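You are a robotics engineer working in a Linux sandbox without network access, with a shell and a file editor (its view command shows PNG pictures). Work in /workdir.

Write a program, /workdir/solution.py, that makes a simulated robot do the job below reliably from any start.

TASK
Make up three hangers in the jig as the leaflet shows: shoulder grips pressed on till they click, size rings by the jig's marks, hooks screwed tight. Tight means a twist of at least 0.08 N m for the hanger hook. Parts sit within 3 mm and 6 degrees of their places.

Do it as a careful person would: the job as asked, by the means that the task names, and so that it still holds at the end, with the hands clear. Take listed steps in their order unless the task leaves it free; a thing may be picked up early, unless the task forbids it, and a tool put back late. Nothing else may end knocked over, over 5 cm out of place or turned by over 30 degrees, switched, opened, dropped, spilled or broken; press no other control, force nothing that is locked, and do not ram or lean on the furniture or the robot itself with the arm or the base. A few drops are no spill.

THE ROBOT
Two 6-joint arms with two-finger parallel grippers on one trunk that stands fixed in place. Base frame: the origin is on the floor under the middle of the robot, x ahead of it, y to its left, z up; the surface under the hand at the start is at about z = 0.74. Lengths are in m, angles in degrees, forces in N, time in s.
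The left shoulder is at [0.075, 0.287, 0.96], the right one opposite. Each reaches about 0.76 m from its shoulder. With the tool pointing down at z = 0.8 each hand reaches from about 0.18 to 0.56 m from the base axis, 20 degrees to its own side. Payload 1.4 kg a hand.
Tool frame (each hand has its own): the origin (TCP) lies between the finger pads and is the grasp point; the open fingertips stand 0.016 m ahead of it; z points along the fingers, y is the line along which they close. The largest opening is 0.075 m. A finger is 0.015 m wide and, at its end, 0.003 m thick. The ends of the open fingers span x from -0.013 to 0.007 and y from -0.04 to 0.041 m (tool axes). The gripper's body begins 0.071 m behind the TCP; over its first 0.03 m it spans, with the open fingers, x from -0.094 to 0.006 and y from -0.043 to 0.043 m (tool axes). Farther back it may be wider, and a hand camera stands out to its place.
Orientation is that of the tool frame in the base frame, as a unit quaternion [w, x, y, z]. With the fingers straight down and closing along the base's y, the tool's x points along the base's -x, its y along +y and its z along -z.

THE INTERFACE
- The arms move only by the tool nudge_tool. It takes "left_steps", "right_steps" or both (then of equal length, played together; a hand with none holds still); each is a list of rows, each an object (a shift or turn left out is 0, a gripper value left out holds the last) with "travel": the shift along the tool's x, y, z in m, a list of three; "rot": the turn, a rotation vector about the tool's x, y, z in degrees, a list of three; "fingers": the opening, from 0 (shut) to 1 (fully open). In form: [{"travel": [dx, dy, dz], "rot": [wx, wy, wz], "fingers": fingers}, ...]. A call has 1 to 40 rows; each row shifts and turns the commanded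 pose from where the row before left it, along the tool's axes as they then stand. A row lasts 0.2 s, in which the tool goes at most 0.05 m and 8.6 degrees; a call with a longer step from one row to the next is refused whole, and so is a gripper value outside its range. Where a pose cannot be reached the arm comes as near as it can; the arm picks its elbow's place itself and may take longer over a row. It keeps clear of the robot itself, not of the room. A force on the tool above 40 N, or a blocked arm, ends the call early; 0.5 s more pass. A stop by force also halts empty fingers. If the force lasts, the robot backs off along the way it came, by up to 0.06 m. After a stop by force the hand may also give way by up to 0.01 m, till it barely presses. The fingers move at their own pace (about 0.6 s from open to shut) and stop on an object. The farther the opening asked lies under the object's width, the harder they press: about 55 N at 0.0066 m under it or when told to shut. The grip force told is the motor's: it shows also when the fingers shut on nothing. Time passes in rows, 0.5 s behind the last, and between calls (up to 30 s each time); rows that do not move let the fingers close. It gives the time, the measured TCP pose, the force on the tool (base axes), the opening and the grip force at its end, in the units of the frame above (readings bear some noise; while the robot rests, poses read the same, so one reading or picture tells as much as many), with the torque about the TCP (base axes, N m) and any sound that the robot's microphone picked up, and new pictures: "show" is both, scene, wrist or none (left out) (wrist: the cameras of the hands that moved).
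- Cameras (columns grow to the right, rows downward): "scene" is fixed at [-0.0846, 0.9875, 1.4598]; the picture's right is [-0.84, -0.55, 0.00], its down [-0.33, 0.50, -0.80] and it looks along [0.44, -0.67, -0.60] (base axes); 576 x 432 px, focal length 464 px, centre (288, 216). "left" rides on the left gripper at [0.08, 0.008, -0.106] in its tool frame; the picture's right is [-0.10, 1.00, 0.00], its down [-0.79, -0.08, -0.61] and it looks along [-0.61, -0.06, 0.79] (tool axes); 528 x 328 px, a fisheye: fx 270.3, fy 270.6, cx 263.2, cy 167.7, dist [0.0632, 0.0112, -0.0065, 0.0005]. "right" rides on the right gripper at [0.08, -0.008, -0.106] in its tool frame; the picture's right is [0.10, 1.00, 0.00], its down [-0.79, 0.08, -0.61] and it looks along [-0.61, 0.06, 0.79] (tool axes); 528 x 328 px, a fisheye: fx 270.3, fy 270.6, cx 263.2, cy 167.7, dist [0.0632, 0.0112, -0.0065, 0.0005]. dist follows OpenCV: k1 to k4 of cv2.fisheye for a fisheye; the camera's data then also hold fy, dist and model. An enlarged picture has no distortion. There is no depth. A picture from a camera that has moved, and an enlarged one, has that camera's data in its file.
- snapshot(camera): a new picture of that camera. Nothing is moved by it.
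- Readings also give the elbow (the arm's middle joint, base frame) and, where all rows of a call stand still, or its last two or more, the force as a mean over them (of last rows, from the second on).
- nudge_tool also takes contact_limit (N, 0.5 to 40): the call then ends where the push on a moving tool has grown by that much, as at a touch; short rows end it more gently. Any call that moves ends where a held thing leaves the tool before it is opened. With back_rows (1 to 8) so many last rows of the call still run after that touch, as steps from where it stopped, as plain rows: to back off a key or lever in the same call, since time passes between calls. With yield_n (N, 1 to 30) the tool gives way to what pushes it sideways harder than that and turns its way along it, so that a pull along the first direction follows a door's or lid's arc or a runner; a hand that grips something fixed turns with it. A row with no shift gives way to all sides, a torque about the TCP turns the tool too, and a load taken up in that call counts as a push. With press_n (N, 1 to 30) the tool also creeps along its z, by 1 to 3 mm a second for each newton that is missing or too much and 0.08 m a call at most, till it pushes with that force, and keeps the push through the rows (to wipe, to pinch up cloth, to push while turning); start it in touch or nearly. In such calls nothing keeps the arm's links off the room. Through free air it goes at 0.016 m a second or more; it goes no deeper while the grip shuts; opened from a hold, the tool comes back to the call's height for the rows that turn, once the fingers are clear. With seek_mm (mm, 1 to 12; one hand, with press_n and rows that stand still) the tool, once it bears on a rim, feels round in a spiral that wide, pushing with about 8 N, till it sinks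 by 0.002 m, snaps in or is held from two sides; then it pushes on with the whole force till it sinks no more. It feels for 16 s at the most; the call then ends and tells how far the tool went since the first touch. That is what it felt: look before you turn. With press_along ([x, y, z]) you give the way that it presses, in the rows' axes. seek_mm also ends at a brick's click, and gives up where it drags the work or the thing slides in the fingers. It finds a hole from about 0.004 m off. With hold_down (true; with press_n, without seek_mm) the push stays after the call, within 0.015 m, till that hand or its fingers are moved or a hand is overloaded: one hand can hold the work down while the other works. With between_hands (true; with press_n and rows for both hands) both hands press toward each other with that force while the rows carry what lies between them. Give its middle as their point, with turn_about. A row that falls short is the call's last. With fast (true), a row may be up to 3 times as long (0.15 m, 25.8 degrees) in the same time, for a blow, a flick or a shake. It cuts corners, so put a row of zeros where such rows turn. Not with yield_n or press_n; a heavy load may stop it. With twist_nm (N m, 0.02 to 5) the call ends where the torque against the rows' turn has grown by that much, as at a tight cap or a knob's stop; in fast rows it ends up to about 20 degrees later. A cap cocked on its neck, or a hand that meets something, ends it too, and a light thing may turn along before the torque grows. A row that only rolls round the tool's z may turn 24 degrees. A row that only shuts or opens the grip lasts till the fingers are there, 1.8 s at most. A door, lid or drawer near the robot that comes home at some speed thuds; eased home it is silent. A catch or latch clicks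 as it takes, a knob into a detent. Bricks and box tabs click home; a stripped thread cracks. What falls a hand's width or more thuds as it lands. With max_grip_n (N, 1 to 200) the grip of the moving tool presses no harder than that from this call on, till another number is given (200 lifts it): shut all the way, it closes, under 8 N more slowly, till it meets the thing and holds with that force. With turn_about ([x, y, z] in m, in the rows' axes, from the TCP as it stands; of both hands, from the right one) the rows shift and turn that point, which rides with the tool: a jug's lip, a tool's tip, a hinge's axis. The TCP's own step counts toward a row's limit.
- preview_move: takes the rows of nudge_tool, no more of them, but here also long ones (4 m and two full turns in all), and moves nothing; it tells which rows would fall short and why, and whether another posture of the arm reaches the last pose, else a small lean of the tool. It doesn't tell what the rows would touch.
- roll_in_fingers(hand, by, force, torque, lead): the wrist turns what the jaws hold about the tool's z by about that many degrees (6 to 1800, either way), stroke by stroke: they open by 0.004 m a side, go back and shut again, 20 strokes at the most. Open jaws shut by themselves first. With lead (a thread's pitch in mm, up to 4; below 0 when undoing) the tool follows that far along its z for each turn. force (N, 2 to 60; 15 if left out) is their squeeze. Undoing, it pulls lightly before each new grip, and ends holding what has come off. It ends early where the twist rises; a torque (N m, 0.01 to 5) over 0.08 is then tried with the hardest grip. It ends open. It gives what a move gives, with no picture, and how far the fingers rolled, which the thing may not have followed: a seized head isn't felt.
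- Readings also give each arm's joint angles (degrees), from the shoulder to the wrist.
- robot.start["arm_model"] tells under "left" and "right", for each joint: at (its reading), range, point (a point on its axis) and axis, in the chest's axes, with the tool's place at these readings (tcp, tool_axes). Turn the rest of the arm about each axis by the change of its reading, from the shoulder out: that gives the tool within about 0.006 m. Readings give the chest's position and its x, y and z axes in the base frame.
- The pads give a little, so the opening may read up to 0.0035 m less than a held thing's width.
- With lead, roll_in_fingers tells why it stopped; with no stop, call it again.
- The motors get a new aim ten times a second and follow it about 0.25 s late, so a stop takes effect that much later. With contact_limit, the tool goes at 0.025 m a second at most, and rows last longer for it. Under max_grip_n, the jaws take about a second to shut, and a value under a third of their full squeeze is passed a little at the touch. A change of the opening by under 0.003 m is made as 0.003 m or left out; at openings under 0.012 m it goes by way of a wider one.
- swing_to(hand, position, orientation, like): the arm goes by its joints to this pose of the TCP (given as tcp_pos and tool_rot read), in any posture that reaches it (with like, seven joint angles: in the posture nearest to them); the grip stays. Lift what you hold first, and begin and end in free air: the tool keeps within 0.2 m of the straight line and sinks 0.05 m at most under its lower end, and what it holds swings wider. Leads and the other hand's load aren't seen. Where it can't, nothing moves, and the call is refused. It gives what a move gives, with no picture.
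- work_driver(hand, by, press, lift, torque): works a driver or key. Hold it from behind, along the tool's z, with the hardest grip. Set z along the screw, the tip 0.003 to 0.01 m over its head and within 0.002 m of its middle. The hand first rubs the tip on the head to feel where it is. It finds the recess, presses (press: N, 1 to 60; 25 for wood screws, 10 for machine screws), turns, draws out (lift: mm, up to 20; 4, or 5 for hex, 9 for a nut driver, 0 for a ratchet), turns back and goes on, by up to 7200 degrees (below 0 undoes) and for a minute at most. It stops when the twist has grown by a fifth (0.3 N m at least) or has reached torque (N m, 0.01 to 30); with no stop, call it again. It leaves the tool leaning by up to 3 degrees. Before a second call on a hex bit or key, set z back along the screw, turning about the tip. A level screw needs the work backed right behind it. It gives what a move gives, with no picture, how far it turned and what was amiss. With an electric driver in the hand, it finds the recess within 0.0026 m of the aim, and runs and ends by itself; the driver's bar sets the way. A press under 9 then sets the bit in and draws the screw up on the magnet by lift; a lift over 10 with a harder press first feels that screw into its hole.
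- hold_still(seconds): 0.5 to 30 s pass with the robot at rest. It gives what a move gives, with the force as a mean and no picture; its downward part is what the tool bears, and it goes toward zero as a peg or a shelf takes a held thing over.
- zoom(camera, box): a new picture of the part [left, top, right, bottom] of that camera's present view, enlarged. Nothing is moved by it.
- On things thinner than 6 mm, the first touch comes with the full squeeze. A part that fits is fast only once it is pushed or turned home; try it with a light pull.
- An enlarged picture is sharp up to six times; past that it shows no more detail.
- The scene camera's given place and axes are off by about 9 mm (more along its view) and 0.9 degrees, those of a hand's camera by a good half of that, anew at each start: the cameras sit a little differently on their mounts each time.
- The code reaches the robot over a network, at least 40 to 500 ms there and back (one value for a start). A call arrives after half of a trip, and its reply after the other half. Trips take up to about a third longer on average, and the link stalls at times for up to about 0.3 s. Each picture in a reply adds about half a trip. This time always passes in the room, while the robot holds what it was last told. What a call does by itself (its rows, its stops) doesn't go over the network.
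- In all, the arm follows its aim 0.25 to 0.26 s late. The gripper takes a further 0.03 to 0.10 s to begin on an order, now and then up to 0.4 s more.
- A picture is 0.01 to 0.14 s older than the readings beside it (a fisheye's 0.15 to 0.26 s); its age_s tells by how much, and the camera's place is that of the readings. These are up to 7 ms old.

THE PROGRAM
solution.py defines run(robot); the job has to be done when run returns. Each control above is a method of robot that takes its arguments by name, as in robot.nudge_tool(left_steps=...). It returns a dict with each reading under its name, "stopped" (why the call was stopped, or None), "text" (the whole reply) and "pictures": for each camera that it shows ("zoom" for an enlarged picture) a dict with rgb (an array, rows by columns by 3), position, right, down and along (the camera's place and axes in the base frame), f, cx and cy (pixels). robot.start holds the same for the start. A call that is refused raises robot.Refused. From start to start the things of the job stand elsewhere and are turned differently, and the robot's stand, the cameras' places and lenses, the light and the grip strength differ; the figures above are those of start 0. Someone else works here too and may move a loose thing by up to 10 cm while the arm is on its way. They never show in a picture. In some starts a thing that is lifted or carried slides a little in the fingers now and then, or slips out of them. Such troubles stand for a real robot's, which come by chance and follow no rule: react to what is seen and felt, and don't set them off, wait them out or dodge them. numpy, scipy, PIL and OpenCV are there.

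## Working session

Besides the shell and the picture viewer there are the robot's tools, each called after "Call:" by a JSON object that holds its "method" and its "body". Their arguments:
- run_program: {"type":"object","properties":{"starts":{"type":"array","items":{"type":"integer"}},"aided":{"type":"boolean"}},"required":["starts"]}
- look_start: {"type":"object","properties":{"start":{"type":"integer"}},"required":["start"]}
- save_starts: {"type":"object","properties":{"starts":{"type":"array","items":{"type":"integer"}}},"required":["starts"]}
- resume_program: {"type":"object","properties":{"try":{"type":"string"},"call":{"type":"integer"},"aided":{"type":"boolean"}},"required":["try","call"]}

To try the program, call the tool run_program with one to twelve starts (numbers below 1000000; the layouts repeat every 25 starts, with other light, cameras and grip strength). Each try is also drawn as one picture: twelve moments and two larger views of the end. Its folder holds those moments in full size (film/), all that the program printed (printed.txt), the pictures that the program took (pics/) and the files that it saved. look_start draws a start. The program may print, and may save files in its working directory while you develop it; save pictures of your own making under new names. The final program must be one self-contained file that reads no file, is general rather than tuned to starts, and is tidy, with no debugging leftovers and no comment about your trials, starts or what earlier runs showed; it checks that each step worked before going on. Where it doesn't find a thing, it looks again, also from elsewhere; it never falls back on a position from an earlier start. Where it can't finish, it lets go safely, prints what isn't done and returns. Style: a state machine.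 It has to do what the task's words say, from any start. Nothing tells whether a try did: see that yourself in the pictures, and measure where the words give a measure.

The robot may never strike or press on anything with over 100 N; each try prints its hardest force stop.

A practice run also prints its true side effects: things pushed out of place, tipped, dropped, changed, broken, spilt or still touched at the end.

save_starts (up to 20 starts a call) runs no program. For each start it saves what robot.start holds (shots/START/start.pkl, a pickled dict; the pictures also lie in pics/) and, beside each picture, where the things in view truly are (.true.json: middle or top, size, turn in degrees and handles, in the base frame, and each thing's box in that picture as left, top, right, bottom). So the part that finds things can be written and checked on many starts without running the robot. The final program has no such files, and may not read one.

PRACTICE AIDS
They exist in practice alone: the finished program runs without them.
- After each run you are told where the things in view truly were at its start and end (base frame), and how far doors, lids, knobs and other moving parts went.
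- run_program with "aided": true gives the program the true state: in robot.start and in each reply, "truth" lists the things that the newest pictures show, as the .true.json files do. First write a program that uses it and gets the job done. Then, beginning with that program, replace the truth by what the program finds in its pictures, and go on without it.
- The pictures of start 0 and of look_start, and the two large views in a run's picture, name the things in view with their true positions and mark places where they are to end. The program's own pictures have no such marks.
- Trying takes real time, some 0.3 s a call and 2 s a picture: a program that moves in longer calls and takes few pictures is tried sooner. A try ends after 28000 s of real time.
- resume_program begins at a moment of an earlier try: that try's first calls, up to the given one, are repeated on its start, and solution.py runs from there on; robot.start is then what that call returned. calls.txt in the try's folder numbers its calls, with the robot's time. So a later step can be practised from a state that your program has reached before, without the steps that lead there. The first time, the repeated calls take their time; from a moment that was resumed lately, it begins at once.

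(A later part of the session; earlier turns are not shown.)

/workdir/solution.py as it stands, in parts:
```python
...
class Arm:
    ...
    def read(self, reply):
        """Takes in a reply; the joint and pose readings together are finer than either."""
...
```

```bash
cd /workdir && cat src/h_planning.py; sed -n 1,226p src/i_handling.py; cat src/z_run.py
```

```text
# ---------------------------------------------------------------- grasps

FINGER_TIP = np.array([(6.7, 0, 16), (-2.4, 0, 16), (-11.8, 0, 7.5), (-19.1, 0, -2.2), (7.3, 0, -12)]) * MM
PAD, DOWNWARD = np.array([-2, 0, 4]) * MM, np.array([0, 0, -1.0])
HOVER, FINGER_ROOM = 34 * MM, 16 * MM
# A tool pose in the thing's frame, the width between the pads, and how unwelcome the grasp is
# for carrying the thing and for setting it in its place.
Grasp = collections.namedtuple('Grasp', 'pose width carrying setting')


def pinch(azimuth, tilt, tip_height, short=0.0):
    """A tool pose whose fingertips end at this height, with their pads about the z axis or short of it."""
    pose = aimed(0, tilt)
    pad = carry(pose, [1.5 * MM, 0, 11 * MM])
    return rz(azimuth) @ shift(-pad[0] - short, 0, tip_height - carry(pose, FINGER_TIP)[:, 2].min()) @ pose


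def stud_pinch(azimuth, tilt):
    """A grasp of a lying bar's stud, with the fingers just clear of the wood. In the bar's frame."""
    pose = pinch(azimuth, tilt, 1.2 * MM)
    tip = carry(pose, FINGER_TIP)
    low = np.vstack([np.linspace(a, b, 20) for a, b in itertools.combinations(tip, 2)])
    nearest = low[low[:, 2] < 13 * MM, 0].max()
    return inverse(BAR_LYING) @ shift(BAR_LYING[0, 3] - BAR_HEIGHT - 3.5 * MM - nearest) @ pose


def wood_pinch(y, z, slope, tilt):
    """A grasp across a lying bar at (y, z) in mm, leaning along the wood's slope. In the bar's frame."""
    middle = carry(BAR_LYING, np.array([0, y, z]) * MM)
    return inverse(BAR_LYING) @ shift(*middle[:2]) @ pinch(90 + slope, tilt, 2 * MM)


def side_pinch(shape, azimuth, tilt):
    """A grasp of a small part about its middle that serves when it has tumbled over."""
    return shift(*shape.middle) @ aimed(azimuth, tilt) @ shift(-1.5 * MM, 0, -13 * MM)


def lying_grasp(stance, turn, tilt, point, angle, width, carrying):
    """A grasp of a lying hook with the very tips of the fingers, about a point of it.

    They close along the loop's radius that has this angle. Only a span across the loop serves to set the hook on.
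    """
    along = stance[:3, :3] @ ry(-angle)[:3, 0]
    pose = inverse(stance) @ shift(*carry(stance, point)[:2]) @ pinch(heading(along) + turn, tilt, 0.0)
    setting = (angle_between(pose[:3, 2], DOWNWARD) / 60) ** 2 if width > LOOP_RADIUS else np.inf
    return Grasp(pose, width, carrying, setting)


def loop_span(azimuth, tilt, slope):
    """A grasp across a hook's whole loop, with the pads on a diameter that has this slope."""
    return shift(z=LOOP_HEIGHT) @ ry(-slope) @ aimed(azimuth, tilt) @ shift(*-PAD)


def loop_pinch(azimuth, tilt):
    """A grasp of a hook's wire from both faces of the loop, pointing at the loop's middle."""
    return shift(z=LOOP_HEIGHT) @ aimed(azimuth, tilt) @ shift(z=-LOOP_RADIUS) @ shift(*-PAD)


GRASPS = {
    'bar': [Grasp(stud_pinch(azimuth, tilt), 5 * MM, (tilt / 60) ** 2, ((tilt + 32) / 18) ** 2)
            for azimuth in (0, 180) for tilt in (-32, -26, -20, -10, 0, 15, 30)] +
           [Grasp(pinch(azimuth, tilt, BAR_HEIGHT + 4 * MM), 5 * MM, (tilt / 70) ** 2, 0.0)
            for azimuth in range(0, 360, 30) for tilt in (0, 15, 30, 45)] +
           [Grasp(wood_pinch(side * y, z, side * slope + turn, tilt), width * MM, (tilt / 60) ** 2 + y / 200, np.inf)
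            for y, z, slope, width in ((45, 48.5, -23, 26), (105, 23, -23, 23.5), (155, 9.5, 0, 19))
            for side in (-1, 1) for turn in (0, 180) for tilt in (0, 18, 36)],
    'grip': [Grasp(pinch(azimuth, tilt, tip * MM), width * MM, (tilt / 60) ** 2, (tilt / 60) ** 2)
             for azimuth, tip, width in ((0, 9.5, 32), (90, 5, 20.5), (180, 9.5, 32), (270, 5, 20.5))
             for tilt in range(-20, 59, 6)] +
            [Grasp(pinch(azimuth, tilt, 9.5 * MM, 7 * MM), 32 * MM, 1.0, 1.0)
             for azimuth in (0, 180) for tilt in (46, 49, 52, 55)] +
            [Grasp(side_pinch(GRIP, azimuth, tilt), width * MM, 1.0, 1.0)
             for azimuth, width in ((0, 32), (90, 20.5), (180, 32), (270, 20.5)) for tilt in range(60, 181, 30)],
    'ring': [Grasp(pinch(azimuth, tilt, 3 * MM), 19.5 * MM, (tilt / 60) ** 2, (tilt / 60) ** 2)
             for azimuth in range(0, 360, 20) for tilt in range(-18, 46, 9)] +
            [Grasp(side_pinch(RING, 0, tilt), 19.5 * MM, 1.0, 1.0) for tilt in (60, 75, 90, 105, 120)],
    'hook': [Grasp(loop_span(azimuth, tilt, slope), 47.5 * MM, (tilt / 90) ** 2, (tilt / 70) ** 2)
             for azimuth in (-90, 90) for tilt in range(-10, 71, 10) for slope in (0, 20, 40)] +
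            [Grasp(loop_pinch(azimuth, tilt), 3.5 * MM, (tilt / 90) ** 2, (tilt / 70) ** 2 + 0.3)
             for azimuth in (0, 180) for tilt in range(-10, 61, 10)],
}
# A fallen hook is spanned across its loop, or pinched at its ferrule or its wire.
LYING_HOLDS = ([([0, 0, LOOP_HEIGHT], angle, 47.5 * MM, 0.5) for angle in (0, 20, 40)] +
               [(FERRULE_MIDDLE, 0, 13.5 * MM, 0.2)] +
               [(ry(-angle)[:3, 0] * LOOP_RADIUS + [0, 0, LOOP_HEIGHT], angle, 3.5 * MM, 1.5)
                for angle in range(60, 181, 30)])
LYING_GRASPS = [lying_grasp(stance, turn, tilt, *hold) for hold in LYING_HOLDS
                for stance in HOOK_LYING for turn in (-90, 90) for tilt in (-33, -25, -10, 10, 28, 40, 49)]


def backed(tools, distance):
    """Tool poses drawn back as steeply upward as the pads allow."""
    closing, out = tools[..., :3, 1], np.array(tools)
    out[..., :3, 3] += unit([0, 0, 1] - closing[..., 2:] * closing) * distance
    return out


# ---------------------------------------------------------------- where parts go

# A pose for a part, the thing that it is set on there (None for the table), and how unwelcome it is to wait there.
Spot = collections.namedtuple('Spot', 'pose anchor cost')
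# How a part is set on, in mm over its spot: it hovers, is lined up for its entry within a tolerance (mm, degrees),
# and is lowered to a depth; below a limit it is in. Then the heights at which it is let go and comes to rest,
# and how far the fingers open.
Fitting = collections.namedtuple('Fitting', 'hover entry tolerance depth limit release rest room')
FITTINGS = {'bar': Fitting(36, 20, (1, 1, 1, 0.5, 1, 0.5), -3, 5, 0, 0, 16),
            'grip': Fitting(19.1, 8.6, (0.5, 0.5, 1, 1.5, 1.5, 1), 3, 6.5, 4.5, 1.5, 6),
            'ring': Fitting(35.5, 25, (0.25, 0.25, 1, 2, 2, 20), 13, 19, 13, 0, 16),
            'hook': Fitting(21.5, 11, (0.25, 0.25, 1, 1, 1, 1.5), 2, 7.5, 4, 4, 16)}
# How a part may wait on the table between two grasps, and how unwelcome that is.
STANCES = {'bar': [(BAR_LYING, 0.0), (UPRIGHT, 0.3)], 'grip': [(UPRIGHT, 0.0)], 'ring': [(UPRIGHT, 0.0)],
           'hook': [(UPRIGHT, 0.8)]}
REGRASP_COST, MOST_SPOTS = 1.0, 1500


def table_spots(cell, thing, stances, margin=16 * MM):
    """A sample of the spots on the table at which the thing is clear of all else."""
    low, size, step = np.array([-0.245, -0.62]), np.array([0.5, 1.26]), 4 * MM
    free = np.pad(np.ones((size / step).astype(int) - 2, np.uint8), 1)
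    for shape, pose in cell.obstacles([thing]):
        for solid in shape.solids:
            cells = (carry(inverse(cell.jig.pose) @ pose, solid.corners)[:, :2] - low) / step
            cv2.fillConvexPoly(free, cv2.convexHull(cells[:, ::-1].round().astype(np.int32)), 0)
    room = cv2.distanceTransform(free, cv2.DIST_L2, 3) * step
    places, choices = np.mgrid[-0.21:0.2:0.03, -0.57:0.58:0.03].reshape(2, -1).T, []
    for (stance, cost), turn in itertools.product(stances, range(0, 360, 15)):
        pose = rz(turn) @ stance
        cells = ((places[:, None] + carry(pose, thing.shape.points[::7])[:, :2] - low) / step).round().astype(int)
        cells = cells.clip(0, np.array(free.shape) - 1)
        choices += [(place, pose, cost + 0.3 * margin / least)
                    for place, least in zip(places, room[cells[..., 0], cells[..., 1]].min(1)) if least > margin]
    choices = [choices[k] for k in cell.random.permutation(len(choices))[:MOST_SPOTS]]
    return [Spot(cell.jig.pose @ shift(*place) @ pose, None, cost) for place, pose, cost in choices]


def waiting_spots(cell, thing):
    """Where a part can wait between two grasps: on the table, or a hook on a bare peg of the holder."""
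    stances = STANCES[thing.kind]
    if not any(stance is thing.stance for stance, _ in stances):
        stances = stances + [(thing.stance, 0.0)]
    pegs = [Spot(raised(foot, PEG_HEIGHT - THREAD_DEPTH - HOLDER_HEIGHT) @ rz(turn), holder, 0.3)
            for holder in cell.of_kind('holder') for foot in peg_feet(holder) for turn in range(0, 360, 15)
            if thing.kind == 'hook' and part_at(cell, 'hook', foot) in (None, thing)]
    return table_spots(cell, thing, stances) + pegs


def spots_as_held(cell, thing):
    """Spots on the table for a load just as it hangs in the fingers."""
    return table_spots(cell, thing, [(resting(thing.shape, thing.pose), 0.0)])


def tipping_spots(cell, thing):
    """Spots on the table at which a tumbled part, once let go, falls a quarter turn nearer to upright."""
    up = thing.pose[:3, 2]
    axis = unit(np.cross(up, [0, 0, 1])) if abs(up[2]) < 0.5 else thing.pose[:3, 1]
    tipped = from_step(np.r_[0, 0, 0, axis * 73 * DEG]) @ thing.pose
    return table_spots(cell, thing, [(resting(thing.shape, tipped), 0.0)])


def release_pose(kind, spot):
    return raised(spot.pose, FITTINGS[kind].release * MM) if spot.anchor else spot.pose


# ---------------------------------------------------------------- choosing arm and grasp

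Transfer = collections.namedtuple('Transfer', 'thing arm grasp spot final')
HAND_CORNERS = Solid(hand_shape(40).corners).corners


def tool_costs(arm, tools):
    """The strain of working at each of an array of tool poses; infinite where the table is in the way."""
    heights = tools[..., 2, :3] @ HAND_CORNERS.T + tools[..., 2, 3:]
    heights -= np.where(HAND_CORNERS[:, 2] < -0.03, 6 * MM, -3 * MM)
    costs = np.maximum(*(strain(arm.model.rough_joints(backed(tools, height))) for height in (0, HOVER)))
    return np.where(heights.min(-1) > TABLE, costs, np.inf)


def hand_is_free(cell, arm, tool, gap, thing, margin=2.5 * MM):
    postures = [arm.model.joints(backed(tool, height)) for height in (2.5 * MM, HOVER)]
    return np.isfinite(postures).all() and all(cell.rooms(arm, q, gap, [thing], True).min() > margin for q in postures)


def cheapest_route(costs, carrying, waiting, goal_count):
    """The best chain of up to three (pose, grasp, pose) links from the first pose to one of the next `goal_count`."""
    at_pose, steps, best = np.r_[0.0, np.full(len(costs) - 1, np.inf)], [], (np.inf, [])
    for _ in range(3):
        taking = at_pose[:, None] + costs
        leaving = taking.min(0) + carrying + costs
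        ending = leaving[1:1 + goal_count]
        steps.append((taking.argmin(0), leaving.argmin(1)))
        if ending.min() < best[0]:
            goal, grasp = np.unravel_index(ending.argmin(), ending.shape)
            links = [(steps[-1][0][grasp], grasp, goal + 1)]
            for origins, grasps in steps[-2::-1]:
                grasp = grasps[links[0][0]]
                links.insert(0, (origins[grasp], grasp, links[0][0]))
            best = (ending.min(), links)
        at_pose = leaving.min(1) + waiting
    return best


def plan_route(cell, thing, goals, stops, failed):
    """The cost and the first transfer of the easiest way to bring a thing to one of the goals, by way of stops."""
    spots = [Spot(thing.pose, None, 0.0)] + goals + stops
    poses = np.array([release_pose(thing.kind, spot) for spot in spots])
    waiting = np.array([np.inf] * (1 + len(goals)) + [stop.cost + REGRASP_COST for stop in stops])
    choices = list(itertools.product(cell.arms, GRASPS[thing.kind] + LYING_GRASPS * thing.fallen))
    carrying, setting = np.array([(grasp.carrying, grasp.setting) for _, grasp in choices]).T
    costs = np.stack([tool_costs(arm, poses @ grasp.pose) for arm, grasp in choices], 1)
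    for old in [old for old in failed if np.linalg.norm(old.thing.middle - thing.middle) < 0.025]:
        tried = inverse(thing.pose) @ old.thing.pose @ old.grasp.pose
        costs[0] += [old.arm is arm and np.linalg.norm(step_between(tried, grasp.pose)[3:]) < 15 * DEG
                     for arm, grasp in choices]
    costs += np.where([[spot.anchor is not None] for spot in spots], setting, 0)
    checked = set()
    for _ in range(400):
        cost, links = cheapest_route(costs, carrying, waiting, len(goals))
        for at, choice in {(at, choice) for start, choice, end in links for at in (start, end)} - checked:
            checked.add((at, choice))
            arm, grasp = choices[choice]
            room = FITTINGS[thing.kind].room * MM if spots[at].anchor else FINGER_ROOM
            if not hand_is_free(cell, arm, poses[at] @ grasp.pose, grasp.width + room, thing):
                costs[at, choice] = np.inf
        if links and all(np.isfinite(costs[[start, end], choice]).all() for start, choice, end in links):
            return cost, Transfer(thing, *choices[links[0][1]], spots[links[0][2]], len(links) == 1)
        if not links:
            break
    return np.inf, None


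def next_transfer(cell, things, goals, failed):
    """Which of these things to move next toward the goals, and how; grasps like those that failed cost more."""
    for regrasp, most in ((False, 1.6), (True, np.inf)):
        routes = [plan_route(cell, thing, goals, waiting_spots(cell, thing) if regrasp else [], failed)
                  for thing in things]
        cost, transfer = min(routes, key=lambda route: route[0])
        if cost < most:
            return transfer
    for thing in [thing for thing in things if thing.kind in ('grip', 'ring') and thing.stance is not UPRIGHT]:
        _, transfer = plan_route(cell, thing, tipping_spots(cell, thing), spots_as_held(cell, thing), failed)
        if transfer:
            return transfer._replace(final=False)
    raise Trouble(f'no arm can bring a {things[0].kind} to its place', things[0])


def spot_for_load(cell, arm, spots):
    """The spot, of these, that suits the load best as it sits in the fingers; None if the arm can reach none."""
    thing = arm.load
    tools = np.array([release_pose(thing.kind, spot) for spot in spots]).reshape(-1, 4, 4) @ inverse(arm.hold)
    for k in cheapest(tool_costs(arm, tools) + [spot.cost for spot in spots], 100):
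        if hand_is_free(cell, arm, raised(tools[k], 2 * MM), arm.gap, thing, 0.0):
            return spots[k]
    return None


# ---------------------------------------------------------------- taking and putting

def take(cell, arm, thing, grasp):
    """Comes down on a thing by sight, grips it and lifts it."""
    cell.park(cell.other(arm))
    arm.fingers(grasp.width + FINGER_ROOM)
    cell.travel(arm, arm.joints(backed(thing.pose @ grasp.pose, HOVER + 0.02 * (thing.kind == 'hook'))))
    for doubt, height in ((6, 14 * MM), (2, 5 * MM), (1, 0.0)):
        if not sight(cell, arm, thing, doubt, doubt, focus(thing, thing.pose @ grasp.pose)):
            raise Trouble(f'the {thing.kind} is not where it was', thing)
        arm.glide(backed(thing.pose @ grasp.pose, height))
        arm.relax()
    arm.settle(thing.pose @ grasp.pose, np.ones(6))
    if thing.fallen:
        arm.lower(np.zeros(3), arm.tool[2, 3] - 2 * MM)
    off_centre = step_between(thing.pose @ grasp.pose, arm.tool)
    arm.fingers(0)
    arm.rest()
    NOTE('gripped', arm, thing, off_centre)
    if abs(arm.gap - grasp.width + 1.3 * MM) > min(2.4 * MM, grasp.width / 3):
        raise Trouble(f'the fingers did not get the {thing.kind}', thing)
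    arm.load, arm.held_gap, thing.askew = thing, arm.gap, False
    arm.hold = inverse(grasp.pose @ from_step(off_centre * [1, 0, 1, 0, 1, 0]))
    arm.glide(raised(arm.tool, HOVER))
    arm.relax()
    sight_load(cell, arm)


def let_go(arm, room=FINGER_ROOM):
    """Opens the fingers and draws them clear."""
    arm.load = None
    arm.fingers(arm.gap + room)
    arm.glide(backed(arm.tool, HOVER), 0.25)
    arm.relax()


def hover_at(cell, arm, pose):
    """Brings the load down to a pose in the air, with looks at jig and load; tells whether the load was seen."""
    cell.park(cell.other(arm))
    for height in (17.5 * MM, 0.5 * MM):
        cell.travel(arm, arm.joints(raised(pose @ inverse(arm.hold), height)))
        register(cell, arm)
        seen = sight_load(cell, arm)
    return seen


def put_down(cell, arm, spot):
    """Sets the load on the table."""
    thing = arm.load
    hover_at(cell, arm, raised(spot.pose, 10.5 * MM))
    tool, point = spot.pose @ inverse(arm.hold), carry(arm.hold, thing.shape.middle)
    arm.line_up(tool, np.array([2, 2, 1, 0.7, 0.7, 2]), point)
    arm.lower(point, carry(tool, point)[2] - 3 * MM)
    landed, thing.pose = thing.pose, shift(z=TABLE) @ thing.stance
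    thing.slide_to(landed)
    let_go(arm)
    if not sight(cell, arm, thing, 3, 3, focus(thing, tool)):
        raise Trouble(f'the {thing.kind} did not stay where it was put', thing)


def eyes_on(cell, arm, point):
    """This arm, and the other one too if it can bring its camera to see a point from the side."""
    helper, own_ray = cell.other(arm), point - (arm.tool @ arm.camera)[:3, 3]
    if not cell.move_to_side_view(helper, point + np.array([[0, 0, 2], [0, 0, 8]]) * MM, own_ray):
        return [arm]
    register(cell, helper)
    return [arm, helper]


def height_over(thing, pose):
    """How high (mm) a thing stands over a pose; endless if it is beside it."""
    guided = np.array([0, 0, COMB_HEIGHT * (thing.kind == 'bar')])
    offset = carry(inverse(pose) @ thing.pose, guided) - guided
    return offset[2] / MM if np.linalg.norm(offset[:2]) < 3.5 * MM else np.inf


def seen_height(cell, arm, thing, spot):
    """How high (mm) the camera, from where it is, shows a part over its spot; endless if it is not seen there."""
    pose = thing.pose
    try:
        turn = rz(heading(spot.pose[:3, :3].T @ pose[:3, 0]))
        home = sight_at_spot(cell, [arm], thing, spot, turn, (0.7, 0.7, 2, 1, 1, 5))
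        NOTE('depth', thing, home)
        return height_over(thing, home)
    except Unseen:
        return np.inf
    finally:
        thing.pose = pose


def check_seat(thing, spot, home):
    """Marks a part that stands too high in its spot, as that was seen, or a grip that stands askew."""
    tilt = angle_between(thing.pose[:3, 2], home[:3, 2]) * (thing.kind == 'grip')
    if height_over(thing, home) > FITTINGS[thing.kind].rest + 3.5 or tilt > 4:
        thing.pose, thing.askew = spot.pose @ inverse(home) @ thing.pose, True
        raise Trouble(f'the {thing.kind} does not sit right in its spot')


def aim_load(cell, eyes, spot):
    """Lines the load up by sight, so that lowering brings it to the entry of its spot. Gives the spot as seen."""
    arm, fitting = eyes[0], FITTINGS[eyes[0].load.kind]
    for attempt in range(4):
        home = sight_at_spot(cell, eyes, arm.load, spot)
        goal, point = raised(home, fitting.entry * MM) @ inverse(arm.hold), arm.hold[:3, 3]
        NOTE('miss', arm, goal, point)
        if attempt and (abs(arm.landing_miss(goal, point) / fitting.tolerance) < 1.5).all():
            break
        arm.line_up(goal, np.array(fitting.tolerance), point, (fitting.hover - fitting.entry) * MM)
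    return home


def lower_in(cell, eyes, spot):
    """Lowers the load into its spot and tells whether it went in; if not, it is lifted out again."""
    arm, thing, fitting = eyes[0], eyes[0].load, FITTINGS[eyes[0].load.kind]
    home = aim_load(cell, eyes, spot)
    for depth in (fitting.depth, fitting.depth - 2):
        if thing.kind == 'bar':
            arm.lower(arm.hold[:3, 3], min(thing.pose[2, 3], home[2, 3] + (fitting.entry - 4) * MM))
            arm.glide(raised(home, depth * MM) @ inverse(arm.hold), 0.2)
            arm.relax()
        else:
            arm.lower(arm.hold[:3, 3], home[2, 3] + depth * MM)
        home = sight_at_spot(cell, eyes, thing, spot)
        NOTE('depth', thing, home)
        if height_over(thing, home) < fitting.limit:
            return True
        if height_over(thing, home) > fitting.entry + 4:
            break
    arm.glide(raised(arm.tool, home[2, 3] + (fitting.hover + 1.5) * MM - thing.pose[2, 3]), 0.25)
    arm.relax()
    return False


def set_on(cell, arm, spot):
    """Sets the load on the thing that takes it, watched from two sides, and lets go."""
    thing, fitting = arm.load, FITTINGS[arm.load.kind]
    entry = raised(spot.pose, fitting.entry * MM)
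    if not hover_at(cell, arm, raised(spot.pose, fitting.hover * MM)):
        raise Trouble(f'the {thing.kind} does not sit well in the fingers')
    eyes = eyes_on(cell, arm, entry[:3, 3] + [0, 0, COMB_HEIGHT * (thing.kind == 'bar')])
    if not any(lower_in(cell, eyes, spot) for _ in range(3)):
        raise Trouble(f'the {thing.kind} does not go on')
    offset = rz(heading(spot.pose[:3, :3].T @ thing.pose[:3, 0])) @ shift(z=fitting.rest * MM)
    let_go(arm, fitting.room * MM)
    home = sight_at_spot(cell, eyes, thing, spot, offset, (1, 1, 3, 2, 2, 2))
    NOTE('depth', thing, home)
    check_seat(thing, spot, home)


# ---------------------------------------------------------------- pressing a grip on

PRESS_FORCES, LASTING_DEFLECTION = (4, 8, 17, 21), 5.0


def pressing_pose(top, azimuth, tilt):
    """The tool pose that touches a grip's top, and the fingertip point that does so."""
    tool = aimed(azimuth, tilt)
    tip = FINGER_TIP[carry(tool, FINGER_TIP)[:, 2].argmin()]
    return shift(*(top - carry(tool, tip))) @ tool, tip


def plan_pressing(cell, grip, top):
    """The arm, azimuth and tilt with which the soft joints give least, and the hand is free even if it tilts on."""
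    choices, costs = [], []
    for arm, turn, tilt in itertools.product(cell.arms, range(-60, 61, 20), range(-10, 61, 4)):
        azimuth = heading(top - arm_base(arm.hand)) + turn
        tool, tip = pressing_pose(top, azimuth, tilt)
        cost = tool_costs(arm, tool) + (tilt / 60) ** 2 + 0.3 * arm.parked
        if np.isfinite(cost):
            give = abs(arm.deflection(arm.joints(tool), DOWNWARD * PRESS_FORCES[-1], tip)).max()
            choices.append((arm, azimuth, tilt))
            costs.append((cost + (give / 12) ** 2) * cell.random.uniform(1, 1.1))
    for more, k in itertools.product((8, 0), cheapest(np.array(costs), 150)):
        arm, azimuth, tilt = choices[k]
        if all(hand_is_free(cell, arm, pressing_pose(top, azimuth, t)[0], 0.0, grip) for t in (tilt, tilt + more)):
            return arm, (azimuth, tilt)
    raise Trouble('no arm can press on the grip')


def push_till_click(arm, tip):
    """Pushes down harder and harder by aiming beyond the posture, easing off after each push."""
    for newtons in PRESS_FORCES:
        push = arm.deflection(arm.q, DOWNWARD * newtons, tip)
        eased = push * min(1, LASTING_DEFLECTION / abs(push).max())
        arm.drive([arm.q + push] * 4 + [arm.q + eased] * 2)
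        NOTE('press', arm, newtons, push, tip)
        if arm.heard:
            break


def press(cell, grip, spot):
    """Presses on a grip that stands in its notch with the shut fingertips. Gives the arm used."""
    top, standing = np.array([0, 0, GRIP_HEIGHT]), shift(z=FITTINGS['grip'].rest * MM)
    arm, way = plan_pressing(cell, grip, carry(spot.pose @ standing, top))
    cell.park(cell.other(arm))
    arm.fingers(0)
    cell.travel(arm, arm.joints(raised(pressing_pose(carry(spot.pose @ standing, top), *way)[0], 25 * MM)))
    register(cell, arm)
    home = sight_at_spot(cell, [arm], grip, spot, standing, (1, 1, 2, 2, 2, 2))
    NOTE('home', grip, home)
    check_seat(grip, spot, home)
    tool, tip = pressing_pose(carry(grip.pose, top), *way)
    arm.glide(raised(tool, 11 * MM))
    arm.line_up(tool, np.array([0.7, 1, 1, 3, 3, 3]), tip)
    arm.heard = ''
    arm.lower(tip, carry(tool, tip)[2] - 4 * MM)
    with contextlib.suppress(Trouble):
        push_till_click(arm, tip)
    if arm.synced:
        arm.relax()
    else:
        arm.sync(1.5)
    arm.glide(raised(arm.tool, HOVER))
    arm.relax()
    return arm


def press_home(cell, grip, spot):
    """Presses a grip till it clicks; one that stays silent through three presses must be seen to be home already."""
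    for _ in range(3):
        arm = press(cell, grip, spot)
        if arm.heard:
            return
    if seen_height(cell, arm, grip, spot) > 0.7:


def run(robot):
    Job(robot).work(State.WAKE)
```

```bash
cd /workdir && python3 - <<'E'
p='src/a_geometry.py'
s=open(p).read()
doc='''"""Makes up three hangers in the jig: bars, shoulder grips, size rings and hooks, in the leaflet's order.

The hand cameras find each thing by fitting its shape to their pictures, and every look at the jig corrects the
arm's model of where it truly is. `Job`, at the end, is the state machine. Lengths are in m and angles in degrees
unless noted; a pose is a 4 x 4 matrix.
"""
'''
if not s.startswith('"""'):
    open(p,'w').write(doc+s)
E
python3 build.py && python3 dev/lint.py && head -12 solution.py && grep -n "NOTE\|pickle\|open(" solution.py; rm -rf src_v9; cp -r src src_v9; cp solution.py dev/final_v9.py
```

```text
undefined set()
unused ['run']
long []
"""Makes up three hangers in the jig: bars, shoulder grips, size rings and hooks, in the leaflet's order.

The hand cameras find each thing by fitting its shape to their pictures, and every look at the jig corrects the
arm's model of where it truly is. `Job`, at the end, is the state machine. Lengths are in m and angles in degrees
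unless noted; a pose is a 4 x 4 matrix.
"""
import collections
import contextlib
import enum
import functools
import itertools
```

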